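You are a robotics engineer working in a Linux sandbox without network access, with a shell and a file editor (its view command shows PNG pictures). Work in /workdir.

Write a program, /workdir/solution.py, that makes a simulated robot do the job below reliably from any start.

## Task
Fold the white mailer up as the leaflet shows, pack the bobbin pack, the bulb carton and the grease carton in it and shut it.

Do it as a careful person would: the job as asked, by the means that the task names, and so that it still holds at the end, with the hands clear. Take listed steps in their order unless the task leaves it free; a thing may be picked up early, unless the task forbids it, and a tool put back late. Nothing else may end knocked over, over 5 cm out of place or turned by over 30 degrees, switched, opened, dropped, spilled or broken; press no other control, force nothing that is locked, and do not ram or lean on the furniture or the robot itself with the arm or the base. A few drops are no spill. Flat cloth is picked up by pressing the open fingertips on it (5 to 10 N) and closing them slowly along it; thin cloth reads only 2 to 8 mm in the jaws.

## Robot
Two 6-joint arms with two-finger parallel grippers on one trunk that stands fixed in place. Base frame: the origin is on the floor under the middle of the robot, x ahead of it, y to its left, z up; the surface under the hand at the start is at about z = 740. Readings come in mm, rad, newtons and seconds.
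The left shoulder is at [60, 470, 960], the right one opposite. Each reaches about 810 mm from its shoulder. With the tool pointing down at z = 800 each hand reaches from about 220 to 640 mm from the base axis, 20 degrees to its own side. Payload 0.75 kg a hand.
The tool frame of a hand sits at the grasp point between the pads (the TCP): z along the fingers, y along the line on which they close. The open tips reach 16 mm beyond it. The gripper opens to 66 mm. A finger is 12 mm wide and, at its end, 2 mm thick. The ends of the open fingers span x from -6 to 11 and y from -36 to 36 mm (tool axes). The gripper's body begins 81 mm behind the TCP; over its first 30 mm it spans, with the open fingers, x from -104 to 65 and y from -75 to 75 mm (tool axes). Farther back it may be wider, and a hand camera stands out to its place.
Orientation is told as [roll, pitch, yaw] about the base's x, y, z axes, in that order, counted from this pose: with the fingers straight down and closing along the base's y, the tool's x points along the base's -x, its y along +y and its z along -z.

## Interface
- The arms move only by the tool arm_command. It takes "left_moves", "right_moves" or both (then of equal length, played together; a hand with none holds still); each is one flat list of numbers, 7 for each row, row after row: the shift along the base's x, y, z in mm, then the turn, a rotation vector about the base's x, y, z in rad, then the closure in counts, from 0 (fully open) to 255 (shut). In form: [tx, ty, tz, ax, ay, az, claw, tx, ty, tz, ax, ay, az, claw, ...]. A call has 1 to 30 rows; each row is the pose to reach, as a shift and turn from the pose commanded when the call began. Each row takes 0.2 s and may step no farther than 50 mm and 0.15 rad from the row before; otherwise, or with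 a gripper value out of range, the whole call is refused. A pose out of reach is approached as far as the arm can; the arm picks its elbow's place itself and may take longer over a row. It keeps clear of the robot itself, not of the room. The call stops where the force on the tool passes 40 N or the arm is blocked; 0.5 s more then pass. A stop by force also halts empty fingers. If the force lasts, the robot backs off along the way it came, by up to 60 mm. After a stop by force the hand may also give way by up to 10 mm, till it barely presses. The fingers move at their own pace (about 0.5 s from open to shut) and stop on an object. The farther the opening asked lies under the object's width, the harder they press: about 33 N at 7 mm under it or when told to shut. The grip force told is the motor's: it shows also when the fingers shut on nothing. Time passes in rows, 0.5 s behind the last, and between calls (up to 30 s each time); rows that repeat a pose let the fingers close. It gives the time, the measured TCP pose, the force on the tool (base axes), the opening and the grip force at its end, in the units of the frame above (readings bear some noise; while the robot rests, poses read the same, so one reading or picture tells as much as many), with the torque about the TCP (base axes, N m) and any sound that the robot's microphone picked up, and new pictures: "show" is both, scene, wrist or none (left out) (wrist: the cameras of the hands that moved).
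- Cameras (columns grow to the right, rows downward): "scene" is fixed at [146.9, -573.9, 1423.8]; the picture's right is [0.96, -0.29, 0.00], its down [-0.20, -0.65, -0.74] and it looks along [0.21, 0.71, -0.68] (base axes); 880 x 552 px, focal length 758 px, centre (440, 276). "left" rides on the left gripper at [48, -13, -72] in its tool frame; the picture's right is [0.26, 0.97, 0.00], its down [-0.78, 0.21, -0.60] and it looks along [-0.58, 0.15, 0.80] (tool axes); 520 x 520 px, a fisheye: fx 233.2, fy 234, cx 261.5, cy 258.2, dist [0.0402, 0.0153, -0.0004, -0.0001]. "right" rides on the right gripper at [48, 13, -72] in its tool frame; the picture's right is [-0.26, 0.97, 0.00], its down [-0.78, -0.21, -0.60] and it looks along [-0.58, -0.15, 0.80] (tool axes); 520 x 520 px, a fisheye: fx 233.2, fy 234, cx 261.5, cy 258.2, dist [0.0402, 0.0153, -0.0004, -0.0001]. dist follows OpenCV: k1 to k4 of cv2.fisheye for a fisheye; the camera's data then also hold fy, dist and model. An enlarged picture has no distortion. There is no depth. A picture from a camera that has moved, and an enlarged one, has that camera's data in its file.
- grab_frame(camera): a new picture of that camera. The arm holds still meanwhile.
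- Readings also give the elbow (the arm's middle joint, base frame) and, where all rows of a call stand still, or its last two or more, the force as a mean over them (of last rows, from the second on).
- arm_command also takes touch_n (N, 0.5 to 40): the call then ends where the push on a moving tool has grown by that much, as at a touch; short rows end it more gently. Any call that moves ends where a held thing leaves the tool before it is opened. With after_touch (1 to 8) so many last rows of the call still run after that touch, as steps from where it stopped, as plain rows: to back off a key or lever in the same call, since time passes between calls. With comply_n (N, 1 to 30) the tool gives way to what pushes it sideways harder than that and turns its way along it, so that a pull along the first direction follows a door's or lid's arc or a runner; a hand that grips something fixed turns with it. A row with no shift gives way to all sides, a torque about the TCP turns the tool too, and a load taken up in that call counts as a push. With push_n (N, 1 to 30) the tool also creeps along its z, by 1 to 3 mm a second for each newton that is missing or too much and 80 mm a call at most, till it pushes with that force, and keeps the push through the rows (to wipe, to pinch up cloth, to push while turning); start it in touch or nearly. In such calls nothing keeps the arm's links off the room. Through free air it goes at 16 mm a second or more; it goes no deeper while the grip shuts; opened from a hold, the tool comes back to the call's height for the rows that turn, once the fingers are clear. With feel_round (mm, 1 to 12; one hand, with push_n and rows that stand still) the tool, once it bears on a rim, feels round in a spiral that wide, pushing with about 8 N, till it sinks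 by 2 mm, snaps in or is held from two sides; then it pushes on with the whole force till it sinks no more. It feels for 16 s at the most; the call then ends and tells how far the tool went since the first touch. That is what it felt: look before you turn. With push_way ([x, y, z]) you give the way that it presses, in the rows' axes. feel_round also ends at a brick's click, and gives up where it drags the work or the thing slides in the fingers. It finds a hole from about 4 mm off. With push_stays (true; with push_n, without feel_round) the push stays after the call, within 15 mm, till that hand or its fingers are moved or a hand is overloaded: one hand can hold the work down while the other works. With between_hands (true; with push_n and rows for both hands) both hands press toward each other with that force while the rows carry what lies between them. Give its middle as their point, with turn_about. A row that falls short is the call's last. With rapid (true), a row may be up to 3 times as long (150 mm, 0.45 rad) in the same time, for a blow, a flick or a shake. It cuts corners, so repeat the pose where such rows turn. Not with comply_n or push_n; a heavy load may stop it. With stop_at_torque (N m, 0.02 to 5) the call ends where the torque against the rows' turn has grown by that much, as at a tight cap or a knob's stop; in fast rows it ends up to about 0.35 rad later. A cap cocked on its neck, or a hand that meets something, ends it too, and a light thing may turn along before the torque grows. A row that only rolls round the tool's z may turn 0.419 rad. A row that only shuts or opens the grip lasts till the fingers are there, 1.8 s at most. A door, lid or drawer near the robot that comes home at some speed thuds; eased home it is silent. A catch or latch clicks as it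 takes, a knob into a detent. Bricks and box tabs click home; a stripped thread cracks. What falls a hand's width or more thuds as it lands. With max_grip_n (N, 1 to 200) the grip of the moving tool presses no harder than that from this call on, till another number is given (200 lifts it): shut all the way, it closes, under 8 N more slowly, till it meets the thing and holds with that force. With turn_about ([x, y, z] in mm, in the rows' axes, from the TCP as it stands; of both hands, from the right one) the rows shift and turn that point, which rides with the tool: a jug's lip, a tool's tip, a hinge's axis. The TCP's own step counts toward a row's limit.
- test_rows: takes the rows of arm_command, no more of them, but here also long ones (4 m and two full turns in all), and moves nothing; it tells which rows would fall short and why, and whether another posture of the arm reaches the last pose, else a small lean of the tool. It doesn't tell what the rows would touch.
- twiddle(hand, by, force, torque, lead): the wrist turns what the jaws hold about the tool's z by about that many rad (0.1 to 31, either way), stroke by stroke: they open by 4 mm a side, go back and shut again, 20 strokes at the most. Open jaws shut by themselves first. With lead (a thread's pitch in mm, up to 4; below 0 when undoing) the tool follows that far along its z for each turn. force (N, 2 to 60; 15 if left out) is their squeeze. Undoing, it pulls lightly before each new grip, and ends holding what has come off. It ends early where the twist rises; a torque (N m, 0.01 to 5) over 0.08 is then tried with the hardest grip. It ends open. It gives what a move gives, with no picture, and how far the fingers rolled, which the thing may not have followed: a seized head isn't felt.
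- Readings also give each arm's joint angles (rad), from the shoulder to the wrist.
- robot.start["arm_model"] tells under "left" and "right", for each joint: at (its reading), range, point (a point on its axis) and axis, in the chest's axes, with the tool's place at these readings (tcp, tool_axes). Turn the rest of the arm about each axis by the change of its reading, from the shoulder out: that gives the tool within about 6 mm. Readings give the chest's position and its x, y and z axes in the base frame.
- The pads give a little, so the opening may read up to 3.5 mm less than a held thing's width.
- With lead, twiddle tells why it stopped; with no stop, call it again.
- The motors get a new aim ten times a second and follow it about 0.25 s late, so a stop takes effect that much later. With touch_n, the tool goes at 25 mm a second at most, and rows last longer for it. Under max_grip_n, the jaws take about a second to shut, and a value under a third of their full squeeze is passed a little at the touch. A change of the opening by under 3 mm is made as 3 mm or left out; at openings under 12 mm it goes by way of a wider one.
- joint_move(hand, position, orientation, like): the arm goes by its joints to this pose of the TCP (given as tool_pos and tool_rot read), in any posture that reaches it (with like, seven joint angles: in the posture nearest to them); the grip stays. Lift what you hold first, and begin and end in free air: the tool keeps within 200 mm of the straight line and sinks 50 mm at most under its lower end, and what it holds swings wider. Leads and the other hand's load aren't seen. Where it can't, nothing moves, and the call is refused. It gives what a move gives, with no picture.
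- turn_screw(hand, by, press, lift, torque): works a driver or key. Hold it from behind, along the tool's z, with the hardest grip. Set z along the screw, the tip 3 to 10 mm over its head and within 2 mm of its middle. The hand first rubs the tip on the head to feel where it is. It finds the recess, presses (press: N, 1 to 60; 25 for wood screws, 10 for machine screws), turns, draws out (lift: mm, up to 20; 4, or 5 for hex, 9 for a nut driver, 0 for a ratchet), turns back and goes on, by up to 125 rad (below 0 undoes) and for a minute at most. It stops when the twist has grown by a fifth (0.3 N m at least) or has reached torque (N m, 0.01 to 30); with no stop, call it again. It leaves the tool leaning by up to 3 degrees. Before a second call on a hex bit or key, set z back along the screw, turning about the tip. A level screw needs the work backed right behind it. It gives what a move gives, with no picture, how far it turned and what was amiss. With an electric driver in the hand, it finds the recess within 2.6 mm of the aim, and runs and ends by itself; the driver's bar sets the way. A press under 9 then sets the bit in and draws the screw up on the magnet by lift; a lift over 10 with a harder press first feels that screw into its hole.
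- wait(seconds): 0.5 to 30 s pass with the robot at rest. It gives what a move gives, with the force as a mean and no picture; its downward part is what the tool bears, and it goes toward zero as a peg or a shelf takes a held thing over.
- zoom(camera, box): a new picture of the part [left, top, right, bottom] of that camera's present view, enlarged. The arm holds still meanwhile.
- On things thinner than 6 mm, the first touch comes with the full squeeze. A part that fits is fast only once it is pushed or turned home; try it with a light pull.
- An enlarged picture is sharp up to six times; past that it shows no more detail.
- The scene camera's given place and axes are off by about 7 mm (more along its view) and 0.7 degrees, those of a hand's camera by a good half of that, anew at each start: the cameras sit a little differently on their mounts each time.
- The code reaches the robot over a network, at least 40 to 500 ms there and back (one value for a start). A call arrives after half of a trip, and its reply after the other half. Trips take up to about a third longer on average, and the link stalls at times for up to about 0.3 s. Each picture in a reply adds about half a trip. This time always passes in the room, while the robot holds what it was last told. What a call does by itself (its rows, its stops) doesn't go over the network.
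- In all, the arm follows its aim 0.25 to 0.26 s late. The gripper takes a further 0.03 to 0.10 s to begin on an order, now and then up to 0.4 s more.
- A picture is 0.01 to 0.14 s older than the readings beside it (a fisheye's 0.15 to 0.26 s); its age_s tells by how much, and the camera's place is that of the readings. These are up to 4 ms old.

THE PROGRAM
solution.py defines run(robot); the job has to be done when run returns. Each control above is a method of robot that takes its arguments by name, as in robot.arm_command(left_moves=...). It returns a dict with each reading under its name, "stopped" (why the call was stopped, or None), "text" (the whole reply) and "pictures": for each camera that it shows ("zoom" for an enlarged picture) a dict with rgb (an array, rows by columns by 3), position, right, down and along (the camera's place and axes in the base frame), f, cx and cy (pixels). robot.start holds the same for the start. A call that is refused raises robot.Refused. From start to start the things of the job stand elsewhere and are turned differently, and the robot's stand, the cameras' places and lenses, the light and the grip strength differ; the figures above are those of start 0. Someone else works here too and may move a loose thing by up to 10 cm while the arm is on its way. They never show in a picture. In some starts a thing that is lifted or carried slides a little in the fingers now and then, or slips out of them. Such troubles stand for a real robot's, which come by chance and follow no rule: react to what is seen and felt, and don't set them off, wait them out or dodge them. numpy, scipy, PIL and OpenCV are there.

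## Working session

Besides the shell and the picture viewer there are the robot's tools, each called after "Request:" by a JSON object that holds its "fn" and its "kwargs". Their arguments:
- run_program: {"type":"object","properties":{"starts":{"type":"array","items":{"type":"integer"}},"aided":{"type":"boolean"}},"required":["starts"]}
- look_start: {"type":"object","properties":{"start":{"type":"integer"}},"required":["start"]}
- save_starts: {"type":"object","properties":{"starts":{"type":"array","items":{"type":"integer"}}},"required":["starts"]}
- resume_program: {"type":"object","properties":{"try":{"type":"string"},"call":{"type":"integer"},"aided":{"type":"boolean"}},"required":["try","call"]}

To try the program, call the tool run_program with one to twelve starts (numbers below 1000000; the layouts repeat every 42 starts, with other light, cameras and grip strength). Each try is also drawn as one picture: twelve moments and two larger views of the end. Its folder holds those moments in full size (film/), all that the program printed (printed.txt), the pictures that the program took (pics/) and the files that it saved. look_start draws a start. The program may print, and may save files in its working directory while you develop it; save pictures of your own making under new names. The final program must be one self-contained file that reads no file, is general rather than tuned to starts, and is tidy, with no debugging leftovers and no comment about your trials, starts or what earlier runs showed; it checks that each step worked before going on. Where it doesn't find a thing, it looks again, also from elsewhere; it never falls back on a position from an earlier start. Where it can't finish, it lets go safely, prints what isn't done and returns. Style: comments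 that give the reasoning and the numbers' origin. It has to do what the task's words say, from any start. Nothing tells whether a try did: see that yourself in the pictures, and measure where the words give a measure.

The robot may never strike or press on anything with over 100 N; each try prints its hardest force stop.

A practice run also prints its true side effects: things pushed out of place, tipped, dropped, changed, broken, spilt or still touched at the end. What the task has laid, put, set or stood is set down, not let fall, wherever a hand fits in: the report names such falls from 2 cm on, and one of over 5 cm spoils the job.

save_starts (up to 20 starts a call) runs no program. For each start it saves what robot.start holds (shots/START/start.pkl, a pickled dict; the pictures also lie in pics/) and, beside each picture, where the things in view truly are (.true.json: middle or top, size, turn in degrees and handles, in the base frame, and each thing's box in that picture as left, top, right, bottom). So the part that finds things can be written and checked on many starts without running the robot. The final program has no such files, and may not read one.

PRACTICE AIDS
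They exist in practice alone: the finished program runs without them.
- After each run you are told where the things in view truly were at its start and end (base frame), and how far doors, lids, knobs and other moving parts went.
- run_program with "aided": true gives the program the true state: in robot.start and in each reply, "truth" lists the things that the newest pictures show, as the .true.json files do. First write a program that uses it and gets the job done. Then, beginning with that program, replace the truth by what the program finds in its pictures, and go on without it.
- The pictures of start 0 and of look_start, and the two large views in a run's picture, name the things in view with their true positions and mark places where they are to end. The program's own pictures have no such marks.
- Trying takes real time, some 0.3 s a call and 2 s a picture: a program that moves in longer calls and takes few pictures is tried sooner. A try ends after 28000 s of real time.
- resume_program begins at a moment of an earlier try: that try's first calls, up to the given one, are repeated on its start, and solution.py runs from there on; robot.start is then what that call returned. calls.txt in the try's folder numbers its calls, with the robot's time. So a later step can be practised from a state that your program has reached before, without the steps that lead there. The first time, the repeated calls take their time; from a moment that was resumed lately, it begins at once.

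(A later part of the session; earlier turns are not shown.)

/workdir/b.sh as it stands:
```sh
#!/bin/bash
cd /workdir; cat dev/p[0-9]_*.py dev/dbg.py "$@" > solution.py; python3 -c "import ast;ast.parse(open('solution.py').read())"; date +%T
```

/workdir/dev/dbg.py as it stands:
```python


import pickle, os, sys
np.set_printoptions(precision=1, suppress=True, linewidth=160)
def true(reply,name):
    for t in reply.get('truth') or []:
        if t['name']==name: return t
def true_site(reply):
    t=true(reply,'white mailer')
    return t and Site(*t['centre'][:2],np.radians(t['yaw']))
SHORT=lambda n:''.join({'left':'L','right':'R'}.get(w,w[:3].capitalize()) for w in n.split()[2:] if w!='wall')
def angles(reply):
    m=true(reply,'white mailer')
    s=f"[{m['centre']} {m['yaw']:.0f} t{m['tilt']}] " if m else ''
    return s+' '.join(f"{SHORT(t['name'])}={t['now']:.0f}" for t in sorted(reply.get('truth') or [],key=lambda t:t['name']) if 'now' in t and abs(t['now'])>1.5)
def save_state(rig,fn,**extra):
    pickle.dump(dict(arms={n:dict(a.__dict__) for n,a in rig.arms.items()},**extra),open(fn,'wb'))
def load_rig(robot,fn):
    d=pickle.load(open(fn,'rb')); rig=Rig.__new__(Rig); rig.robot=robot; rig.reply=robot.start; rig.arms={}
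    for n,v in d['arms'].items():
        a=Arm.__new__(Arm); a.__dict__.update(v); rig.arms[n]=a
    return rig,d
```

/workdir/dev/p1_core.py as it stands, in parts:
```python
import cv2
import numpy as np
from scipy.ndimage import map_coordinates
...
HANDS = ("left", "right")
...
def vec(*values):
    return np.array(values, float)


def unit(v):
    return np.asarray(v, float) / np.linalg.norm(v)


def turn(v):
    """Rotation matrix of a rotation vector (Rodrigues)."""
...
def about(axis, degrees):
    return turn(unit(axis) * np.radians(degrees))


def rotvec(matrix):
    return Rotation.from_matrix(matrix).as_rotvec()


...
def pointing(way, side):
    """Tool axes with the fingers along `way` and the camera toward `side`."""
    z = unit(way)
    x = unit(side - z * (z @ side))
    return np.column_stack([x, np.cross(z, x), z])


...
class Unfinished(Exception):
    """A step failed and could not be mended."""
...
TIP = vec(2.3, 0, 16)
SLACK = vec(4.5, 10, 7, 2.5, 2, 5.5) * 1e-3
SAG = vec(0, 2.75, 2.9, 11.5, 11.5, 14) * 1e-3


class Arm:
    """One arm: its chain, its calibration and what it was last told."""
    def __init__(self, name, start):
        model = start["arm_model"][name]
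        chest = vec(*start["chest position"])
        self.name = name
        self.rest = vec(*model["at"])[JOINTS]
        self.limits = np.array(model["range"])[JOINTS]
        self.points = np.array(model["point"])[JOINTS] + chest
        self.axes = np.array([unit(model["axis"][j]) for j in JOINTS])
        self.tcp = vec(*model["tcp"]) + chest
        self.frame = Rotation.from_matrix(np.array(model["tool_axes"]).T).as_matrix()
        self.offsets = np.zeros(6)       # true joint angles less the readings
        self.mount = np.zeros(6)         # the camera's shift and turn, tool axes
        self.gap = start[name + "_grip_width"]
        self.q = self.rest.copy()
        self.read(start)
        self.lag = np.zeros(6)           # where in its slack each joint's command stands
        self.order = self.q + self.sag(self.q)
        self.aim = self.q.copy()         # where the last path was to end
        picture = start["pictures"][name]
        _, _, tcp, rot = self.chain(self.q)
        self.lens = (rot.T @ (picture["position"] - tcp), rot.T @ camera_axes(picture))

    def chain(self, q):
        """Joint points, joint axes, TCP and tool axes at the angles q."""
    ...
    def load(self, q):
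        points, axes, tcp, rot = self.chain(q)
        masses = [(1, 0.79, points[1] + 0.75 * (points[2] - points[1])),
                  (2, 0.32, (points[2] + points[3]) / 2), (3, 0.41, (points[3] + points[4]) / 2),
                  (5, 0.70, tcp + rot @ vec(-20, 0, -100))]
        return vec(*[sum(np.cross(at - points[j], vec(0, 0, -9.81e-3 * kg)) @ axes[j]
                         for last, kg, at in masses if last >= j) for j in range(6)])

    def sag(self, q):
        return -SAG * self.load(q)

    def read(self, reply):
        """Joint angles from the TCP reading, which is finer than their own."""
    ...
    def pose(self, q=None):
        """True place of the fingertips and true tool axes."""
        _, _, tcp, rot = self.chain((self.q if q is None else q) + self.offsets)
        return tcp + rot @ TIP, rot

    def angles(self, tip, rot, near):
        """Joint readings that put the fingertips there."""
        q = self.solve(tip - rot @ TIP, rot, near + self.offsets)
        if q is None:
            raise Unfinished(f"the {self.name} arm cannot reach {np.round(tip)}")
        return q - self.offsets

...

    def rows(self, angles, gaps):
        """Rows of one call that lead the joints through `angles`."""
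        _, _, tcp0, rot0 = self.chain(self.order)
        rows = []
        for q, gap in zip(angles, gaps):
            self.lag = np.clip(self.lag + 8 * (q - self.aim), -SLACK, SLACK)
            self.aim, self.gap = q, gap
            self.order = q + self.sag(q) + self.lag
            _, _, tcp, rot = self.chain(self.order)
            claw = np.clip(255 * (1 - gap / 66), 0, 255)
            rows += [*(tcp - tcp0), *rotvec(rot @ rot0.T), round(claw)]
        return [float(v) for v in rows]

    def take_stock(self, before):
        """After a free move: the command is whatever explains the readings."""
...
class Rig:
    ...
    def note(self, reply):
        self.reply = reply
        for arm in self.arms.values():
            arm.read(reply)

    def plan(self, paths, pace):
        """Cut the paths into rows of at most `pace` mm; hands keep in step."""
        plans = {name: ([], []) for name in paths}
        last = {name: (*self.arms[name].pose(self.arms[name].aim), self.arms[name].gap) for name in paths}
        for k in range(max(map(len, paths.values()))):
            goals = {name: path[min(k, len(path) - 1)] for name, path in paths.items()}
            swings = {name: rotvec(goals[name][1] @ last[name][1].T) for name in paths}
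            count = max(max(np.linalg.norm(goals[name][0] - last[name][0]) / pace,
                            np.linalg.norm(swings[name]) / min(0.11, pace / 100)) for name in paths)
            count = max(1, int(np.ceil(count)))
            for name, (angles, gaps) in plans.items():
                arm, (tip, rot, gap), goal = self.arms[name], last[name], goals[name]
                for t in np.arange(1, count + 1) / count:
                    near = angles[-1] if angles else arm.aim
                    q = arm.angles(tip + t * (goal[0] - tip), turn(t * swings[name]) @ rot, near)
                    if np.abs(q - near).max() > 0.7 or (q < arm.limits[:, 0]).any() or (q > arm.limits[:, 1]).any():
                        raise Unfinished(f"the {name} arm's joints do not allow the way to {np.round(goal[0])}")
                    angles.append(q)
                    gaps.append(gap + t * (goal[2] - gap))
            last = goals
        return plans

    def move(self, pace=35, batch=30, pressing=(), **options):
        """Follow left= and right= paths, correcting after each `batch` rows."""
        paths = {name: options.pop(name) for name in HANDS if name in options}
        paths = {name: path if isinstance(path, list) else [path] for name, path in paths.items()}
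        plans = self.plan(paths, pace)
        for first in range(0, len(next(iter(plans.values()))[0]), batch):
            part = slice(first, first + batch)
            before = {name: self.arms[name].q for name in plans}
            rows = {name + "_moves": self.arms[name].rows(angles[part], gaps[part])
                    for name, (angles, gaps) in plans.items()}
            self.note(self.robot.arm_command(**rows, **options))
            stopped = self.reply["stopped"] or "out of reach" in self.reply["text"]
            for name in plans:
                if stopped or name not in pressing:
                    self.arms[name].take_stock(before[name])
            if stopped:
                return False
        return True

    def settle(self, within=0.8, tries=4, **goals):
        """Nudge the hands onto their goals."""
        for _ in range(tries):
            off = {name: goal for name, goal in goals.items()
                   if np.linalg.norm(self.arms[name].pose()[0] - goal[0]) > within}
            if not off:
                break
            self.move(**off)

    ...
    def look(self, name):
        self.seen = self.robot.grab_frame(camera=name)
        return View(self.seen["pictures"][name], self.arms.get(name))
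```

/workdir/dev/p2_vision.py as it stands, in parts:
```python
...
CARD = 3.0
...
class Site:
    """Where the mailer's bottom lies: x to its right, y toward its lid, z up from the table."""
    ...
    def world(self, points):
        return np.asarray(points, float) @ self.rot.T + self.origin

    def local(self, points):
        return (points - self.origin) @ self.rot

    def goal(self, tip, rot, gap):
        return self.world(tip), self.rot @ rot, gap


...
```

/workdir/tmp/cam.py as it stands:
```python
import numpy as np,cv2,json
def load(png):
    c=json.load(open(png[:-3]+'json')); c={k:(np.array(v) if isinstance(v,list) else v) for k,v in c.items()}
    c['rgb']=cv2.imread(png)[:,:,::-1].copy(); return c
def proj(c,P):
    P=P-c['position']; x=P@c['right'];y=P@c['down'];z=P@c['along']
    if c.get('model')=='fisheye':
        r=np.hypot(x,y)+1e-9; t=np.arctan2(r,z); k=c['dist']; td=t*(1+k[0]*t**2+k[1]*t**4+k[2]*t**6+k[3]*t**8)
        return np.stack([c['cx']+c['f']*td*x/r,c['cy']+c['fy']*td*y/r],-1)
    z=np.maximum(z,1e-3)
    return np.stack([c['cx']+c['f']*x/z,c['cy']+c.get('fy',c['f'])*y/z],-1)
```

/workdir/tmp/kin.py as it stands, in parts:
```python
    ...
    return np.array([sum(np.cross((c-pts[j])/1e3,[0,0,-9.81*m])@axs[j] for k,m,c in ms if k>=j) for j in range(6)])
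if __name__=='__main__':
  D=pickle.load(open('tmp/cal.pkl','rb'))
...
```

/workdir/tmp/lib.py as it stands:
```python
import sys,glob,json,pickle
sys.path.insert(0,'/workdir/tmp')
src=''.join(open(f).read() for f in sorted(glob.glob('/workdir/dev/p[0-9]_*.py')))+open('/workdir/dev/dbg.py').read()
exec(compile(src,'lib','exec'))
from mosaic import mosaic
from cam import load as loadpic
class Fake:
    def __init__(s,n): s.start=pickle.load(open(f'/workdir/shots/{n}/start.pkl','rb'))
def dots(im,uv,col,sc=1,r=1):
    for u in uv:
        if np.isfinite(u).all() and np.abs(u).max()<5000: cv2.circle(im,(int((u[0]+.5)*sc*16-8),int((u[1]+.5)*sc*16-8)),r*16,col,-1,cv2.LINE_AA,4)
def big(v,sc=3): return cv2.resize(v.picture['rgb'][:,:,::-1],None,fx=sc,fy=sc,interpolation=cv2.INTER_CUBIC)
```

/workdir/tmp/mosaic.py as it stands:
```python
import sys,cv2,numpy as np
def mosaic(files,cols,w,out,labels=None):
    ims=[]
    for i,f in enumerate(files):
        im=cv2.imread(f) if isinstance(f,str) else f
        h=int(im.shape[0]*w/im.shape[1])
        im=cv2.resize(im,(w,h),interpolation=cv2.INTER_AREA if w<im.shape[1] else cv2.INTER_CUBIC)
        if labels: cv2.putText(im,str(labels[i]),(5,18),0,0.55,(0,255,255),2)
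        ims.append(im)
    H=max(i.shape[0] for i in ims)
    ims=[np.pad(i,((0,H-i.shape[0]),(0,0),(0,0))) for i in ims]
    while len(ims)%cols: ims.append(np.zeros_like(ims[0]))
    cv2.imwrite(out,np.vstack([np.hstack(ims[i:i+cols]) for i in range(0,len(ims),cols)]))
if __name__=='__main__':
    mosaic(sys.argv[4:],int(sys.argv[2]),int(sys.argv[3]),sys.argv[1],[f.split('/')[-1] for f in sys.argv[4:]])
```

View /workdir/tmp/m.png

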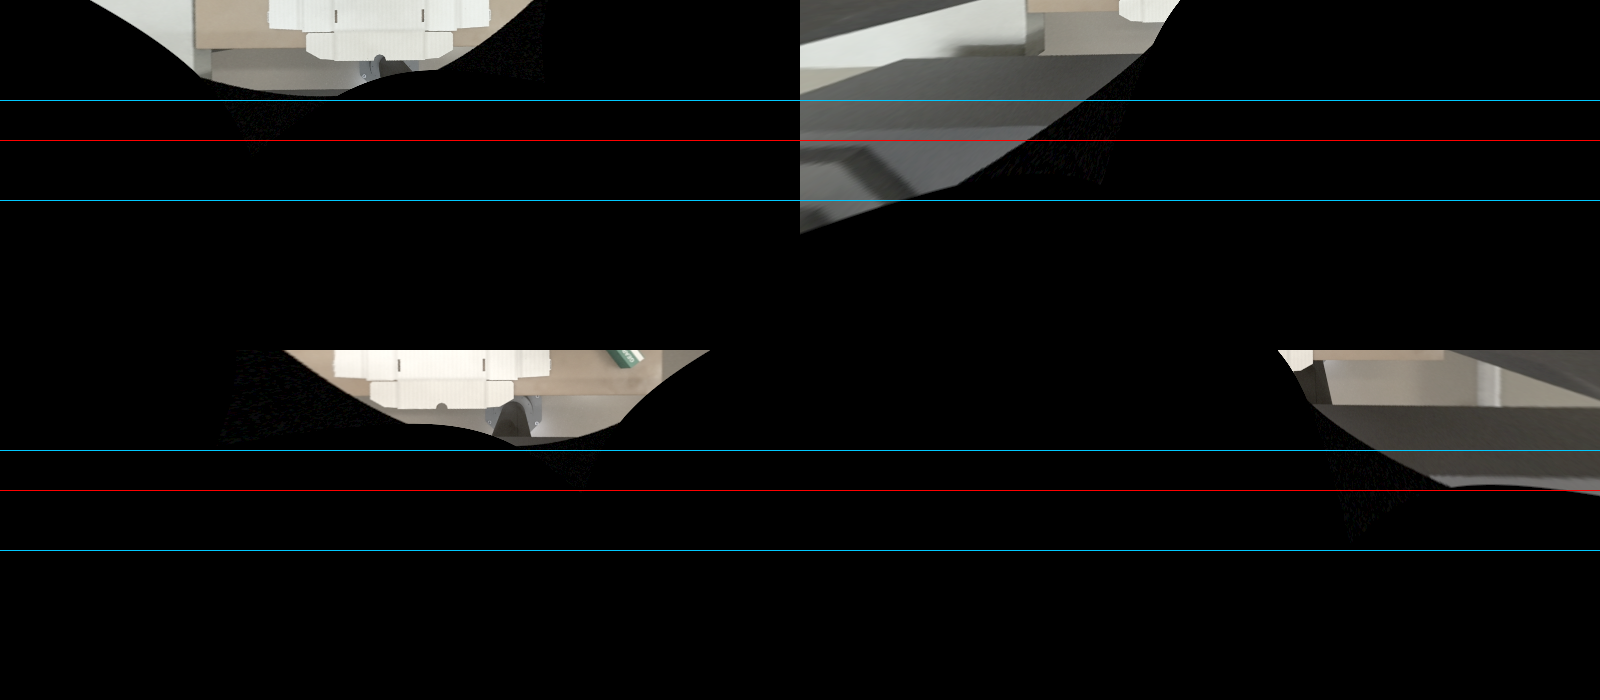

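```bash
cd /workdir && cat > dev/p3_mailer.py <<'E'


# ---------------------------------------------------------------- the mailer

def mirrored(half):
    return half + [(-x, y) for x, y in half[::-1]]


# name: (the panel it hangs on, a point of its crease, the way it points when flat, outline)
PANELS = {
    "base": (None, None, None, mirrored([(83.3, -54), (83.3, 54)])),
    "front": ("base", (0, -54), -Y, mirrored([(0, -95.5), (7.4, -98.6), (10.5, -106), (80, -106), (80, -54)])),
    "back": ("base", (0, 54), Y, mirrored([(80, 54), (80, 107)])),
    "lid": ("back", (0, 107), Y, mirrored([(72.3, 107), (72.3, 211.5)])),
    "flap": ("lid", (0, 211.5), Y, mirrored([(67.3, 211.5), (67.3, 240), (62, 252.7), (49.3, 258)])),
}
EAR = [(80, 56.5), (126, 56.5), (129.3, 60), (129.3, 88), (104.5, 102.2), (80, 104.2)]
for _side in (-1, 1):
    for _name, _parent, _x, _outline in [
            ("front ear", "front", 80, [(x, -y) for x, y in EAR[::-1]]),
            ("back ear", "back", 80, EAR),
            ("outer", "base", 83.3, [(83.3, -55), (136.4, -55), (136.4, 55), (83.3, 55)]),
            ("top", ("outer", _side), 136.4, [(136.4, -51.2), (143.1, -51.2), (143.1, 51.2), (136.4, 51.2)]),
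            ("inner", ("top", _side), 143.1, [(143.1, -51), (193.4, -47.6), (193.4, 47.6), (143.1, 51)]),
            ("wing", "lid", 72.3, [(72.3, 110), (89, 113.5), (103, 123), (112.5, 137), (115.7, 154),
                                   (115.7, 189.4), (72.3, 204.2)])]:
        PANELS[_name, _side] = (_parent, (_side * _x, 0), _side * X,
                                [(_side * x, y) for x, y in _outline[::_side]])


def panel_frame(name, folds):
    """Rotation and shift that take a panel from the flat blank to where `folds` (degrees) put it."""
    parent, crease, way, _ = PANELS[name]
    if parent is None:
        return np.eye(3), np.zeros(3)
    rot, shift = panel_frame(parent, folds)
    own, crease = about(np.cross(way, Z), folds.get(name, 0)), vec(*crease, CARD / 2)
    return rot @ own, shift + rot @ (crease - own @ crease)


def folded(name, points, folds):
    rot, shift = panel_frame(name, folds)
    return np.asarray(points, float) @ rot.T + shift


def leaning(right, back, camera):
    """Tool axes of a hand whose body leans by so many degrees, with its camera toward `camera`."""
    return pointing(-vec(np.tan(np.radians(right)), np.tan(np.radians(back)), 1), camera)
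E
cat > tmp/clear.py <<'E'
from lib import *
from scipy.spatial import cKDTree
def boxpts(lo,hi,st=6):
    ax=[np.linspace(l,h,max(2,int((h-l)/st)+1)) for l,h in zip(lo,hi)]
    G=np.stack(np.meshgrid(*ax,indexing='ij'),-1); m=np.zeros(G.shape[:3],bool); m[[0,-1]]=1; m[:,[0,-1]]=1; m[:,:,[0,-1]]=1
    return G[m]
def finger():
    P=[]
    for b in np.arange(0,93,3.):
        x0=-5.2-.37*b if b<=70 else (-31 if b<76 else -21); x1=5.2+.16*b if b<54 else (25 if b<76 else 15)
        y0=.09*min(b,75); y1=min(1.5+.43*b,26)
        for x in np.linspace(x0,x1,max(2,int((x1-x0)/6)+1)): P+=[(x,y0,-b),(x,y1,-b)]
        for y in np.linspace(y0,y1,int((y1-y0)/6)+2)[1:-1]: P+=[(x0,y,-b),(x1,y,-b)]
    return np.array(P)
F=finger()
BODY={'rail':boxpts((-40,-78,-120),(25,78,-90),8),'eye':boxpts((25,-25,-112),(65,25,-88),8),'d405':boxpts((-118,-27,-160),(-60,27,-110),9),
      'brk':boxpts((-60,-20,-150),(-30,20,-122),10),'motor':boxpts((-32,-34,-240),(32,34,-120),12)}
def hand(gap):
    parts={'f+':F+(0,gap/2,0),'f-':F*(1,-1,1)-(0,gap/2,0),**BODY}
    return np.vstack(list(parts.values())),np.concatenate([[k]*len(v) for k,v in parts.items()])
_H={}
def handpts(g):
    k=round(g[2]); 
    if k not in _H: _H[k]=hand(k)
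    P,L=_H[k]; return P@g[1].T+g[0],L,-P[:,2]
def poly_dist(p,poly):
    a=np.array(poly,float); b=np.roll(a,-1,0); d=b-a; r=p[:,None]-a; t=np.clip((r*d).sum(2)/np.maximum((d*d).sum(1),1e-9),0,1)
    dist=np.sqrt(((r-t[...,None]*d)**2).sum(2).min(1))
    cr=((a[:,1]>p[:,1:2])!=(b[:,1]>p[:,1:2]))&(r[...,0]<d[:,0]*r[...,1]/np.where(d[:,1]==0,1e-9,d[:,1]))
    return np.where(cr.sum(1)%2,0,dist)
def panel_dist(P,name,folds):
    R,t=panel_frame(name,folds); p=(P-t)@R; o=np.array(PANELS[name][3]); dz=np.maximum(np.abs(p[:,2]-1.5)-1.5,0)
    out=np.full(len(P),60.); m=(dz<60)&(p[:,:2]>o.min(0)-60).all(1)&(p[:,:2]<o.max(0)+60).all(1)
    if m.any(): out[m]=np.hypot(poly_dist(p[m,:2],o),dz[m])
    return out
def joints(name,site,g):
    """analytic reach, q4,q5,q6"""
    tip,R,_=site.goal(*g); w=tip-R@TIP-200*R[:,2]; sh=vec(60,470 if name=='left' else -470,960); d=w-sh; D=np.linalg.norm(d)
    h=unit(vec(d[0],d[1],0)); el=np.arctan2(d[2],np.hypot(*d[:2])); c=np.clip((D*D+300**2-305.9**2)/(2*D*300),-1,1); e=el-np.arccos(c)
    f=h*np.cos(e)+Z*np.sin(e); y=np.cross(Z,h); x=np.cross(y,f); M=np.c_[x,y,f].T@R
    q5=np.arccos(np.clip(M[2,2],-1,1)); q4=np.arctan2(M[1,2],M[0,2]); q6=np.arctan2(M[2,1],-M[2,0])
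    return D,q4,q5,q6,w,w-300*f
def report(name,site,g,folds,other=None,skip=(),near=14,cartons=True):
    P,L,b=handpts(g); out=[]
    need=np.clip(.13*b-1,0,14)
    for n in PANELS:
        if n in skip: m=(L!='f+')&(L!='f-')
        else: m=b>near
        d=panel_dist(P[m],n,folds); k=(d-need[m]).argmin(); out.append((d[k]-need[m][k],f"{L[m][k]}@{b[m][k]:.0f}-{n}:{d[k]:.0f}"))
    m=b>60; z=P[m,2]-(np.where(P[m,0]>130,28,0) if cartons else 0); k=z.argmin(); out.append((z[k]-10,f"{L[m][k]}-table:{z[k]:.0f}"))
    W=site.world(P); d=np.hypot(np.maximum(W[:,0]-181,0),np.maximum(W[:,2]-838,0))+np.minimum(0,np.maximum(W[:,0]-181,W[:,2]-838)); k=d.argmin(); out.append((d[k]-14,f"{L[k]}-slab:{d[k]:.0f}"))
    D,q4,q5,q6,w,e=joints(name,site,g)
    out.append(((585-D)/2,f"reach:{D:.0f}")); out.append((min(q5-.4,2.05-q5)*60,f"q5:{q5:.2f}")); out.append(((2.85-abs(q6))*60,f"q6:{q6:.2f}")); out.append(((2.3-abs(q4))*60,f"q4:{q4:.2f}"))
    if other is not None:
        d=cKDTree(handpts(other)[0]).query(P[::2])[0].min(); out.append(((d-40)/2,f"other:{d:.0f}"))
    out.sort(key=lambda t:t[0]); return out
def show(tag,*a,**k):
    o=report(*a,**k); print(tag,f"{o[0][0]:.0f}",' | '.join(s for v,s in o[:4] if v<12).replace("'",""))
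if __name__=='__main__':
    st=Fake(39).start; site=Site(320,115,-np.pi/2)
    for n in HANDS:
        a=Arm(n,st); g=(vec(10,20,30),leaning(20,-10,unit(vec(1,-1,0))),20); print(a.angles(*site.goal(*g)[:2],a.q).round(2).tolist(),np.round(joints(n,site,g)[:4],2).tolist())
E
cd tmp && python3 clear.py
```

```text
[1.06, 0.76, 1.39, -0.33, 1.23, 1.97] [501.26, 0.33, 1.23, -1.97]
[1.12, 0.97, 0.97, 0.0, 0.81, 0.35] [560.67, 0.0, 0.81, 0.35]
```

```bash
cd /workdir && cat >> dev/dbg.py <<'E'
TN={'front':'front wall','back':'back wall','lid':'lid','flap':'tuck flap'}
for _s,_w in((-1,'left'),(1,'right')):
    for _k,_n in (('front ear','front ear'),('back ear','back ear'),('outer','outer wall'),('top','wall top'),('inner','inner wall'),('wing','lid wing')): TN[_k,_s]=_w+' '+_n
KNOWN={}
def true_folds(reply):
    for k,n in TN.items():
        t=true(reply,'white mailer '+n)
        if t: KNOWN[k]=t['now']
    return dict(KNOWN)
E
cat > tmp/a.py <<'E'
from clear import *
site=Site(320,115,-np.pi/2)
def lidgrip(folds,phi,cam,pt=(-58,197,1.5),gap=0):
    R,t=panel_frame('lid',folds); back=about(Z,-phi)@-X; return (R@pt+t,R@pointing(-back,cam*np.cross(Z,back)),gap)
hold=(vec(165,0,3),leaning(25,0,-X),66)
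for phi in (30,45):
  for cam in (1,-1):
    print(phi,cam)
    for b,i in ((0,35),(0,45),(20,55),(45,70),(90,90),(130,90),(172,90),(172,110)):
        f={'back':b,'lid':i-b}; show(f"  {b} {i}",'left',site,lidgrip(f,phi,cam,gap=30 if b==0 else 3),f,other=hold,skip=('lid','flap',('wing',-1)))
n=unit(vec(-.323,.946,0))
for a in (0,30,60,80):
    f={'lid':a}; R=pointing(-(Z+.27*n-.15*X),-np.cross(n,Z)); p=folded('lid',vec(-96,196.2,1.5),f); u=R[:,1]*np.sign(R[:,1]@n)
    show(f"lift{a}",'left',site,(p-u*10,R,20),f,other=(vec(10,-10,3),leaning(28,0,-X),66))
show('hold','right',site,(vec(10,-10,3),leaning(28,0,-X),66),{'lid':80})
show('hold','right',site,hold,{'back':172,'lid':-82})
E
cd tmp && python3 a.py
```

```text
30 1
  0 35 -7 rail-table:3
  0 45 16 
  20 55 31 
  45 70 31 
  90 90 30 
  130 90 23 
  172 90 12 
  172 110 -8 q6:-2.98 | q4:-2.16 | rail-slab:24
30 -1
  0 35 -15 rail-table:-5
  0 45 3 d405-table:13
  20 55 29 
  45 70 33 
  90 90 33 
  130 90 32 
  172 90 32 
  172 110 9 q4:-2.16 | rail-slab:24
45 1
  0 35 -3 reach:591 | rail-table:16
  0 45 12 reach:561
  20 55 30 
  45 70 37 
  90 90 24 
  130 90 20 
  172 90 17 
  172 110 -17 q6:3.13 | q4:-2.20 | q5:0.51 | rail-slab:24
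45 -1
  0 35 -1 reach:588 | rail-table:10
  0 45 13 
  20 55 32 
  45 70 35 
  90 90 24 
  130 90 20 
  172 90 17 
  172 110 6 q4:-2.20 | q5:0.52 | rail-slab:24
lift0 12 f+@15-(wing, -1):13
lift30 13 
lift60 14 
lift80 12 
hold 7 d405-table:17 | f+@15-base:8 | f-@15-front:9
hold 2 q5:0.44 | f+@15-(inner, 1):9 | f+-table:20
```

```bash
cd /workdir && cat > dev/e9.py <<'E'
def run(robot):
    rig,d=load_rig(robot,'/workdir/dev/st39.pkl'); site=Site(320.3,114.2,np.radians(-89.8)); L,R=rig.arms['left'],rig.arms['right']
    def rep(tag,h='left'):
        a=rig.arms[h]; p,r=a.pose(); print(tag,site.local(p),a.force,a.width,angles(rig.reply),rig.reply['stopped'] or '')
    def hold(x,y,lean):
        RH=leaning(lean,0,-X)
        rig.move(right=[site.goal([x,y,60],RH,66),site.goal([x,y,15],RH,66)])
        rig.move(right=site.goal([x,y,-4],RH,66),pace=4,pressing=['right']); rep('press','right')
    n=unit(vec(-.323,.946,0)); RL=pointing(-(Z+.27*n-.15*X),-np.cross(n,Z)); u=RL[:,1]*np.sign(RL[:,1]@n); e=vec(-96,196.2,0)
    G=lambda p,a=0: site.goal(p-about(X,a)@u*10,about(X,a)@RL,20)
    rig.move(left=G(e+10*n+80*Z))
    hold(10,-10,28); site=true_site(rig.reply); P=['left']
    rig.move(left=G(e+6*n+12*Z)); rig.settle(left=G(e+6*n+5*Z)); rig.move(left=G(e+4*n-2*Z),pace=3,pressing=P); rep('touch')
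    rig.move(left=G(e-6*n-2*Z),pace=3,pressing=P); rep('in')
    path=[G(folded('lid',e-(6+a*.04)*n+1.5*Z,{'lid':a})-1.5*Z,a*.4) for a in range(0,91,3)]
    rig.move(left=path[:11],pace=8,pressing=P); rep(30)
    rig.move(left=path[11:21],pace=8,pressing=P); rep(60)
    rig.move(left=path[21:],pace=8,pressing=P); rep(90)
    rig.move(left=G(vec(-100,140,150),20)); rep('free')
    rig.move(right=site.goal([30,-10,60],leaning(28,0,-X),66)); hold(165,0,25)
    rig.look('left'); site=true_site(rig.seen); f=true_folds(rig.seen); print(f)
    def grip(folds,gap,out=0):
        R,t=panel_frame('lid',folds); back=about(Z,-35)@-X; return site.goal(R@(vec(-56,195,1.5)+out*back)+t,R@pointing(-back,-np.cross(Z,back)),gap)
    g=grip(f,30,70); rig.move(left=[(g[0]+60*Z,g[1],30),g,grip(f,30)]); rig.settle(left=grip(f,30)); rig.look('left')
    rig.move(left=[grip(f,0)]*2,max_grip_n=12); rep('grip')
    b0,i0=f['back'],f['back']+f['lid']
    for b,i in ((30,65),(60,85),(90,90),(120,90),(150,90),(170,90)):
        rig.move(left=[grip({'back':b0+(b-b0)*t,'lid':i0-b0+(i-b-i0+b0)*t},0) for t in np.linspace(.2,1,5)],pace=8,pressing=P); rep((b,i)); b0,i0=b,i
        if rig.reply['stopped']: break
    rig.look('left')
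    rig.move(left=[grip({'back':b,'lid':-80+(170-b)*.5},0) for b in range(170,89,-10)],pace=10); rep('back')
    f={'back':90,'lid':-40}; rig.move(left=[grip(f,30)]*2); rig.move(left=grip(f,30,70)); rep('off'); rig.look('left')
    save_state(rig,'st.pkl')
E
./b.sh dev/e9.py
```

```text
23:33:59
```

Request:
{"fn": "resume_program", "kwargs": {"try": "011_start39", "call": 30, "aided": true}}

```text
start 39: the program crashed; ended at 77 s after 18 calls; force stops 0; side effects: parcel right inner is still touched; picture: runs/020_start39/film.png
truly, at the start (base frame, mm): white mailer middle [320.0, 115.0, 741.0], turned -90.0 degrees; bobbin pack middle [511.0, -94.0, 748.0], turned -104.0 degrees; white mailer inside top [324.0, 115.0, 743.0], turned -90.0 degrees; bulb carton middle [423.0, -125.0, 753.0], turned 169.0 degrees; grease carton middle [324.0, -195.0, 750.0], turned -52.0 degrees; white mailer left back ear middle [399.0, 219.0, 741.0], turned to 0.0 degrees (shut 90.0, open 0.0); white mailer back wall middle [400.0, 115.0, 741.0], turned to -0.0 degrees (shut 90.0, open 0.0); white mailer left outer wall middle [319.0, 225.0, 741.0], turned to -0.0 degrees (shut 90.0, open 0.0); white mailer left lid wing middle [480.0, 207.0, 741.0], turned to 0.0 degrees (shut 90.0, open 0.0); white mailer left wall top middle [319.0, 255.0, 741.0], turned to 0.0 degrees (shut 90.0, open 0.0); white mailer lid middle [479.0, 115.0, 741.0], turned to -0.0 degrees (shut 90.0, open 0.0); white mailer left inner wall middle [319.0, 284.0, 741.0], turned to 0.0 degrees (shut 90.0, open 0.0); white mailer left front ear middle [240.0, 218.0, 741.0], turned to -0.0 degrees (shut 90.0, open 0.0); white mailer front wall middle [239.0, 115.0, 741.0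], turned to -0.0 degrees (shut 90.0, open 0.0); white mailer right back ear middle [399.0, 12.0, 741.0], turned to 0.0 degrees (shut 90.0, open 0.0); white mailer right lid wing middle [480.0, 24.0, 741.0], turned to 0.0 degrees (shut 90.0, open 0.0)
truly, at the end (base frame, mm): white mailer middle [317.0, 122.0, 742.0], turned -87.0 degrees; bobbin pack middle [511.0, -94.0, 748.0], turned -104.0 degrees; white mailer inside top [321.0, 122.0, 743.0], turned -87.0 degrees; bulb carton middle [423.0, -125.0, 753.0], turned 169.0 degrees; grease carton middle [324.0, -195.0, 750.0], turned -52.0 degrees; white mailer right inner wall middle [326.0, -47.0, 741.0], turned to 0.2 degrees (shut 90.0, open 0.0); white mailer right wall top middle [324.0, -17.0, 741.0], turned to -0.2 degrees (shut 90.0, open 0.0); white mailer right outer wall middle [323.0, 12.0, 742.0], turned to -0.0 degrees (shut 90.0, open 0.0); white mailer right front ear middle [243.0, 15.0, 742.0], turned to 0.0 degrees (shut 90.0, open 0.0); white mailer right back ear middle [401.0, 23.0, 742.0], turned to 0.0 degrees (shut 90.0, open 0.0); white mailer left lid wing middle [472.0, 222.0, 744.0], turned to -0.3 degrees (shut 90.0, open 0.0); white mailer left back ear middle [391.0, 230.0, 742.0], turned to 0.0 degrees (shut 90.0, open 0.0); white mailer lid middle [476.0, 131.0, 744.0], turned to -1.3 degrees (shut 90.0, open 0.0); white mailer right lid wing middle [482.0, 40.0, 744.0], turned to 0.0 degrees (shut 90.0, open 0.0); white mailer front wall middle [237.0, 118.0, 742.0], turned to 0.6 degrees (shut 90.0, open 0.0); white mailer back wall middle [398.0, 126.0, 742.0], turned to 2.0 degrees (shut 90.0, open 0.0)
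truly, parts that move: white mailer left back ear turns from 90 (shut) to 0 (open) degrees: 0 at the start, 0 to 0 on the way, 0 at the end; white mailer back wall turns from 90 (shut) to 0 (open) degrees: -0 at the start, -0 to 9.9 on the way, 2 at the end; white mailer left outer wall turns from 90 (shut) to 0 (open) degrees: -0 at the start, -0 to 0.2 on the way, 0.1 at the end; white mailer left lid wing turns from 90 (shut) to 0 (open) degrees: 0 at the start, -0.3 to 5.5 on the way, -0.3 at the end; white mailer left wall top turns from 90 (shut) to 0 (open) degrees: 0 at the start, 0 to 0 on the way, -0 at the end; white mailer lid turns from 90 (shut) to 0 (open) degrees: -0 at the start, -1.3 to 8 on the way, -1.3 at the end; white mailer left inner wall turns from 90 (shut) to 0 (open) degrees: 0 at the start, 0 to 0 on the way, 0 at the end; white mailer left front ear turns from 90 (shut) to 0 (open) degrees: -0 at the start, -0 to -0 on the way, 0 at the end
press [ 6.2 -8.1  4.8] [ -7.4 -11.6   8. ] 65.9 [[320.0, 116.0, 741.0] -90 t0]  
touch [-94.6 191.2   3. ] [ 8.9 -2.9  5.5] 19.8 [[321.0, 117.0, 741.0] -90 t0]  
in [-94.7 187.3   3.2] [15.3 -4.6 -2.6] 20.5 [[321.0, 117.0, 741.0] -90 t0]  
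30 [-100.3  175.9   41.9] [13.7 -1.5 -5. ] 20.5 [[318.0, 118.0, 742.0] -88 t0] Bac=10 LLidWin=6 Lid=8 
60 [-92.6 140.6  70.2] [ 7.1 -4.1 -3.3] 20.2 [[313.0, 118.0, 741.0] -87 t0] Bac=2 
90 [-89.2  98.1  77. ] [ 7.8 -5.2 -3.7] 20.2 [[313.0, 118.0, 741.0] -87 t0] Bac=2 
free [-101.   130.4  148.6] [-7.9  5.  -0.8] 20.2 [[314.0, 118.0, 741.0] -87 t0] Bac=2 
press [159.4   1.6   4.3] [-4.7 -9.5 14.9] 65.9 [[317.0, 122.0, 742.0] -87 t0] Bac=2 
{'front': 0.6, 'back': 2.0, 'lid': -1.3, 'flap': 0.2, ('back ear', -1): 0.0, ('wing', -1): -0.3, ('front ear', 1): 0.0, ('back ear', 1): 0.0, ('outer', 1): -0.0, ('top', 1): -0.2, ('inner', 1): 0.2, ('wing', 1): 0.0}
Traceback (most recent call last):
  File "solution.py", line 501, in run
    g=grip(f,30,70); rig.move(left=[(g[0]+60*Z,g[1],30),g,grip(f,30)]); rig.settle(left=grip(f,30)); rig.look('left')
                     ~~~~~~~~^^^^^^^^^^^^^^^^^^^^^^^^^^^^^^^^^^^^^^^^^
  File "solution.py", line 216, in move
    plans = self.plan(paths, pace)
  File "solution.py", line 206, in plan
    raise Unfinished(f"the {name} arm's joints do not allow the way to {np.round(goal[0])}")
<run_path>.Unfinished: the left arm's joints do not allow the way to [546. 247. 805.]
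```

```bash
cd /workdir && python3 - <<'E'
s=open('dev/p1_core.py').read()
s=s.replace('''SAG = vec(0, 2.75, 2.9, 11.5, 11.5, 14) * 1e-3
''','''SAG = vec(5.5, 2.75, 2.9, 11.5, 11.5, 14) * 1e-3
Goal = namedtuple("Goal", "tip rot gap push", defaults=[np.zeros(3)])
''')
s=s.replace("import cv2\n","from collections import namedtuple\n\nimport cv2\n")
s=s.replace('''    def sag(self, q):
        return -SAG * self.load(q)
''','''    def sag(self, q, push=None):
        """How far each joint's command must lie ahead to bear the arm and to push."""
        torque = -self.load(q)
        if push is not None:
            points, axes, tcp, rot = self.chain(q)
            torque += np.cross(axes, tcp + rot @ TIP - points) @ push / 1000
        return SAG * torque
''')
s=s.replace('''    def rows(self, angles, gaps):
        """Rows of one call that lead the joints through `angles`."""
        _, _, tcp0, rot0 = self.chain(self.order)
        rows = []
        for q, gap in zip(angles, gaps):
            self.lag = np.clip(self.lag + 8 * (q - self.aim), -SLACK, SLACK)
            self.aim, self.gap = q, gap
            self.order = q + self.sag(q) + self.lag
''','''    def rows(self, steps):
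        """Rows of one call that lead the joints through (angles, gap, push) steps."""
        _, _, tcp0, rot0 = self.chain(self.order)
        rows = []
        for q, gap, push in steps:
            self.lag = np.clip(self.lag + 8 * (q - self.aim), -SLACK, SLACK)
            self.aim, self.gap, self.push = q, gap, push
            self.order = q + self.sag(q, push) + self.lag
''')
s=s.replace("        self.q = self.rest.copy()\n","        self.push = np.zeros(3)\n        self.q = self.rest.copy()\n")
s=s.replace("        self.aim = self.q.copy()\n        self.order = self.q + self.sag(self.q) + self.lag","        self.aim, self.push = self.q.copy(), np.zeros(3)\n        self.order = self.q + self.sag(self.q) + self.lag")
a=s.index("    def plan(self"); b=s.index("    def settle(")
s=s[:a]+'''    def plan(self, paths, pace):
        """Cut the paths into rows of at most `pace` mm; hands keep in step."""
        plans = {name: [] for name in paths}
        last = {name: Goal(*arm.pose(arm.aim), arm.gap, arm.push) for name, arm in self.arms.items()}
        for k in range(max(map(len, paths.values()))):
            goals = {name: path[min(k, len(path) - 1)] for name, path in paths.items()}
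            swings = {name: rotvec(goals[name].rot @ last[name].rot.T) for name in paths}
            count = max(max(np.linalg.norm(goals[name].tip - last[name].tip) / pace,
                            np.linalg.norm(goals[name].push - last[name].push) / 5,
                            np.linalg.norm(swings[name]) / min(0.11, pace / 100)) for name in paths)
            count = max(1, int(np.ceil(count)))
            for name, steps in plans.items():
                arm, old, new = self.arms[name], last[name], goals[name]
                for t in np.arange(1, count + 1) / count:
                    near = steps[-1][0] if steps else arm.aim
                    q = arm.angles(old.tip + t * (new.tip - old.tip), turn(t * swings[name]) @ old.rot, near)
                    if np.abs(q - near).max() > 0.7 or (q < arm.limits[:, 0]).any() or (q > arm.limits[:, 1]).any():
                        raise Unfinished(f"the {name} arm's joints do not allow the way to {np.round(new.tip)}")
                    steps.append((q, old.gap + t * (new.gap - old.gap), old.push + t * (new.push - old.push)))
            last = goals
        return plans

    def move(self, pace=35, touching=False, **options):
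        """Follow left= and right= paths. Unless `touching`, the hands end in free air."""
        paths = {name: options.pop(name) for name in HANDS if name in options}
        paths = {name: path if isinstance(path, list) else [path] for name, path in paths.items()}
        plans = self.plan(paths, pace)
        for first in range(0, len(next(iter(plans.values()))), 30):
            before = {name: self.arms[name].q for name in plans}
            rows = {name + "_moves": self.arms[name].rows(steps[first:first + 30]) for name, steps in plans.items()}
            self.note(self.robot.arm_command(**rows, **options))
            stopped = self.reply["stopped"] or "out of reach" in self.reply["text"]
            if stopped or not touching:
                for name in plans:
                    self.arms[name].take_stock(before[name])
            if stopped:
                return False
        return True

'''+s[b:]
open('dev/p1_core.py','w').write(s)
s=open('dev/p2_vision.py').read()
s=s.replace('''    def goal(self, tip, rot, gap):
        return self.world(tip), self.rot @ rot, gap''','''    def goal(self, tip, rot, gap, push=(0, 0, 0)):
        return Goal(self.world(tip), self.rot @ rot, gap, self.rot @ push)''')
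open('dev/p2_vision.py','w').write(s)
s=open('dev/dbg.py').read()
s=s.replace("a=Arm.__new__(Arm); a.__dict__","a=Arm.__new__(Arm); a.push=np.zeros(3); a.__dict__")
s+='''def torques(rig,h):
    a=rig.arms[h]; P,A,t,r=a.chain(a.q); w=vec(*rig.reply[h+'_torque'])
    return np.cross(A,t-P)@a.force/1000+A@w,(a.order-a.q-a.sag(a.q))*1000
'''
open('dev/dbg.py','w').write(s)
s=open('tmp/clear.py').read().replace("tip,R,_=site.goal(*g)","tip,R=site.goal(*g)[:2]"); open('tmp/clear.py','w').write(s)
E
cat > dev/e9.py <<'E'
def run(robot):
    rig,d=load_rig(robot,'/workdir/dev/st39.pkl'); site=Site(320.3,114.2,np.radians(-89.8)); L,R=rig.arms['left'],rig.arms['right']; off=0; T=[]
    def rep(tag,h='left'):
        a=rig.arms[h]; p,r=a.pose(); print(tag,site.local(p)-(off if h=='left' else 0),a.force,'H',site.local(R.pose()[0]),angles(rig.reply),rig.reply['stopped'] or '')
        T.append(torques(rig,h))
    def hold(x,y,lean):
        RH=leaning(lean,0,-X); p=site.local(R.pose()[0])
        rig.move(right=[site.goal([*p[:2],40],RH,66),site.goal([x,y,40],RH,66),site.goal([x,y,12],RH,66)])
        rig.move(right=[site.goal([x,y,3],RH,66),site.goal([x,y,3],RH,66,-18*Z)],pace=4,touching=True); rep('press','right')
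    rig.move(left=site.goal([-150,0,80],leaning(0,0,-Y),20))
    for lean,y,edge,hinge,yh in ((48,75,129.3,80,70),(30,172,115.7,72.3,130),(48,-72,129.3,80,-60),(40,0,193.4,140,0)):
        print('LEAN',lean,y)
        RR=leaning(-lean,0,-Y); gap=20; off=RR[:,1]*np.sign(RR[0,1])*-gap/2
        G=lambda x,z,f=(0,0,0): site.goal(vec(-x,y,z)-off,RR,gap,f)
        rig.move(left=G(edge+10,70))
        hold(55,yh,32 if yh>100 else 25); site=true_site(rig.reply)
        rig.move(left=G(edge+7,12)); rig.settle(left=G(edge+6,5)); rig.move(left=[G(edge+5,0),G(edge+5,0,-2*Z)],pace=3,touching=True); rep('touch')
        rig.move(left=[G(edge,0,-1*Z),G(edge,0,8*X-Z)],pace=3,touching=True); rep('in'); rig.look('left')
        def at(a):
            a=np.radians(a); r=edge-hinge; return G(hinge+r*np.cos(a),r*np.sin(a),8*vec(np.cos(a),0,-np.sin(a)))
        rig.move(left=[at(a) for a in range(0,21,4)],pace=8,touching=True); rep(20)
        rig.move(left=[at(a) for a in range(25,56,5)],pace=8,touching=True); rep(55)
        rig.move(left=[G(edge,45),G(edge+10,70)]); rep('free')
    T=np.array(T); print([np.round(np.polyfit(T[:,0,j],T[:,1,j],1),1).tolist() for j in range(6)])
E
./b.sh dev/e9.py
```

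```text
23:36:50
```

Request:
{"fn": "resume_program", "kwargs": {"try": "011_start39", "call": 30, "aided": true}}

```text
start 39: the program ran to its end; ended at 122 s after 54 calls; force stops 0; side effects: parcel is still touched; picture: runs/021_start39/film.png
truly, at the start (base frame, mm): white mailer middle [320.0, 115.0, 741.0], turned -90.0 degrees; bobbin pack middle [511.0, -94.0, 748.0], turned -104.0 degrees; white mailer inside top [324.0, 115.0, 743.0], turned -90.0 degrees; bulb carton middle [423.0, -125.0, 753.0], turned 169.0 degrees; grease carton middle [324.0, -195.0, 750.0], turned -52.0 degrees; white mailer left back ear middle [399.0, 219.0, 741.0], turned to 0.0 degrees (shut 90.0, open 0.0); white mailer back wall middle [400.0, 115.0, 741.0], turned to -0.0 degrees (shut 90.0, open 0.0); white mailer left outer wall middle [319.0, 225.0, 741.0], turned to -0.0 degrees (shut 90.0, open 0.0); white mailer left lid wing middle [480.0, 207.0, 741.0], turned to 0.0 degrees (shut 90.0, open 0.0); white mailer left wall top middle [319.0, 255.0, 741.0], turned to 0.0 degrees (shut 90.0, open 0.0); white mailer lid middle [479.0, 115.0, 741.0], turned to -0.0 degrees (shut 90.0, open 0.0); white mailer left inner wall middle [319.0, 284.0, 741.0], turned to 0.0 degrees (shut 90.0, open 0.0); white mailer left front ear middle [240.0, 218.0, 741.0], turned to -0.0 degrees (shut 90.0, open 0.0); white mailer front wall middle [239.0, 115.0, 741.0], turned to -0.0 degrees (shut 90.0, open 0.0); white mailer right back ear middle [399.0, 12.0, 741.0], turned to 0.0 degrees (shut 90.0, open 0.0); white mailer right lid wing middle [480.0, 24.0, 741.0], turned to 0.0 degrees (shut 90.0, open 0.0)
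truly, at the end (base frame, mm): white mailer middle [316.0, 106.0, 741.0], turned -89.0 degrees; bobbin pack middle [511.0, -94.0, 748.0], turned -104.0 degrees; white mailer inside top [320.0, 106.0, 743.0], turned -89.0 degrees; bulb carton middle [423.0, -125.0, 753.0], turned 169.0 degrees; grease carton middle [324.0, -195.0, 750.0], turned -52.0 degrees; white mailer right outer wall middle [317.0, -4.0, 741.0], turned to 0.0 degrees (shut 90.0, open 0.0); white mailer right wall top middle [318.0, -34.0, 742.0], turned to -0.0 degrees (shut 90.0, open 0.0); white mailer right front ear middle [238.0, 1.0, 742.0], turned to 0.0 degrees (shut 90.0, open 0.0); white mailer left inner wall middle [313.0, 275.0, 743.0], turned to 0.9 degrees (shut 90.0, open 0.0); white mailer right back ear middle [396.0, 4.0, 742.0], turned to 0.2 degrees (shut 90.0, open 0.0); white mailer front wall middle [236.0, 105.0, 741.0], turned to 0.0 degrees (shut 90.0, open 0.0); white mailer back wall middle [396.0, 107.0, 741.0], turned to 0.0 degrees (shut 90.0, open 0.0); white mailer left wall top middle [313.0, 246.0, 742.0], turned to 0.8 degrees (shut 90.0, open 0.0); white mailer right inner wall middle [318.0, -63.0, 742.0], turned to -0.0 degrees (shut 90.0, open 0.0); white mailer left outer wall middle [314.0, 216.0, 742.0], turned to 0.4 degrees (shut 90.0, open 0.0); white mailer left front ear middle [235.0, 208.0, 742.0], turned to 0.1 degrees (shut 90.0, open 0.0)
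truly, parts that move: white mailer left back ear turns from 90 (shut) to 0 (open) degrees: 0 at the start, 0 to 0.2 on the way, 0.2 at the end; white mailer back wall turns from 90 (shut) to 0 (open) degrees: -0 at the start, -0 to -0 on the way, 0 at the end; white mailer left outer wall turns from 90 (shut) to 0 (open) degrees: -0 at the start, -0 to 0.4 on the way, 0.4 at the end; white mailer left lid wing turns from 90 (shut) to 0 (open) degrees: 0 at the start, 0 to 1.2 on the way, 1.2 at the end; white mailer left wall top turns from 90 (shut) to 0 (open) degrees: 0 at the start, -0.1 to 0.8 on the way, 0.8 at the end; white mailer lid turns from 90 (shut) to 0 (open) degrees: -0 at the start, -0 to 0.1 on the way, 0.1 at the end; white mailer left inner wall turns from 90 (shut) to 0 (open) degrees: 0 at the start, 0 to 0.9 on the way, 0.9 at the end; white mailer left front ear turns from 90 (shut) to 0 (open) degrees: -0 at the start, -0 to 0.1 on the way, 0.1 at the end
LEAN 48 75
press [54.  71.8  4.1] [ 0.8  1.6 15.8] H [54.  71.8  4.1] [[320.0, 115.0, 741.0] -90 t0]  
touch [-121.6   75.1   15.3] [-6.4  2.7  7.5] H [54.5 72.4  4. ] [[320.0, 115.0, 741.0] -90 t0]  
in [-117.4   77.4   15.3] [-6.   6.6  7.1] H [54.5 72.4  4. ] [[320.0, 115.0, 741.0] -90 t0]  
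20 [-106.9   71.5   30.8] [ 5.3 -1.6 -7.2] H [54.5 72.4  4. ] [[320.0, 115.0, 741.0] -90 t0]  
55 [-93.5  71.1  50.7] [-2.3  1.4 -4.8] H [54.5 72.4  4. ] [[320.0, 115.0, 741.0] -90 t0]  
free [-127.7   75.6   83.6] [ 4.3 -0.7 -5.6] H [54.5 72.4  4.1] [[320.0, 115.0, 741.0] -90 t0]  
LEAN 30 172
press [ 51.1 129.4   4.7] [ -7.5 -10.8  18.8] H [ 51.1 129.4   4.7] [[317.0, 112.0, 742.0] -90 t0]  
touch [-103.5  173.    10.6] [-6.   1.7  3.9] H [ 48.1 132.4   4.6] [[317.0, 112.0, 742.0] -90 t0]  
in [-98.9 172.5  10.4] [-7.3  6.5  3.6] H [ 48.1 132.5   4.6] [[317.0, 112.0, 742.0] -90 t0]  
20 [-87.8 166.7  23.7] [-3.1  0.5 -4.7] H [ 48.  132.5   4.6] [[317.0, 112.0, 742.0] -90 t0]  
55 [-77.7 166.8  40. ] [-2.3  1.1 -5.7] H [ 48.  132.5   4.6] [[317.0, 112.0, 742.0] -90 t0]  
free [-108.8  173.6   79.9] [ 9.2 -2.5 -4.3] H [ 48.  132.5   4.6] [[317.0, 112.0, 742.0] -90 t0]  
LEAN 48 -72
press [ 50.  -65.1  26. ] [-0.1  0.8  2.4] H [ 50.  -65.1  26. ] [[315.0, 110.0, 742.0] -91 t0]  
touch [-121.5  -71.1   15.3] [-3.9  8.  12.4] H [ 50.  -62.5  24.6] [[315.0, 110.0, 742.0] -91 t0]  
in [-111.2  -73.3   15.6] [-3.9  2.3  5. ] H [ 50.2 -62.5  24.3] [[315.0, 106.0, 742.0] -89 t0]  
20 [-109.1  -71.6   33.6] [ 3.   0.1 -7.2] H [ 50.5 -62.6  23.9] [[315.0, 105.0, 742.0] -89 t0]  
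55 [-93.7 -73.1  53.5] [-0.9  2.8 -6.5] H [ 50.7 -62.7  23.6] [[315.0, 105.0, 742.0] -89 t0]  
free [-124.3  -71.2   83.4] [ 3.9 -2.8 -5.1] H [ 50.8 -62.7  23.4] [[315.0, 105.0, 742.0] -89 t0]  
LEAN 40 0
press [51.8 -2.4  4.1] [-3.  -7.8 18.4] H [51.8 -2.4  4.1] [[316.0, 106.0, 741.0] -89 t0]  
touch [-183.7   -0.7   13.3] [-6.5  4.6 12.8] H [47.5 -5.   4. ] [[316.0, 106.0, 741.0] -89 t0]  
in [-179.    -0.2   13.4] [-5.2  7.2  4.8] H [47.6 -5.1  4. ] [[316.0, 106.0, 741.0] -89 t0]  
20 [-171.2   -5.4   31.7] [ 1.8  0.5 -6.6] H [47.5 -5.   4. ] [[316.0, 106.0, 741.0] -89 t0]  
55 [-155.3   -3.1   54.7] [-0.3 -0.4 -6.7] H [47.4 -5.   4. ] [[316.0, 106.0, 741.0] -89 t0]  
free [-188.7    0.3   81.1] [ 4.3 -1.4 -5.2] H [47.4 -5.   4.1] [[316.0, 106.0, 741.0] -89 t0]  
[[-5.1, 3.9], [-4.3, -0.1], [-4.5, 1.3], [-6.8, -6.4], [-1.0, 0.1], [-33.6, 5.2]]
```

```bash
cd /workdir && cat > tmp/a.py <<'E'
from lib import *
fs=sorted(glob.glob('/workdir/runs/021_start39/pics/*left.png'))[-4:]
ims=[cv2.resize(cv2.imread(f)[150:290,170:370],None,fx=4,fy=4,interpolation=cv2.INTER_CUBIC) for f in fs]
mosaic(ims,2,700,'/workdir/tmp/m.png',[f[-12:] for f in fs])
E
cd tmp; python3 a.py
```

```text
(no output)
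```

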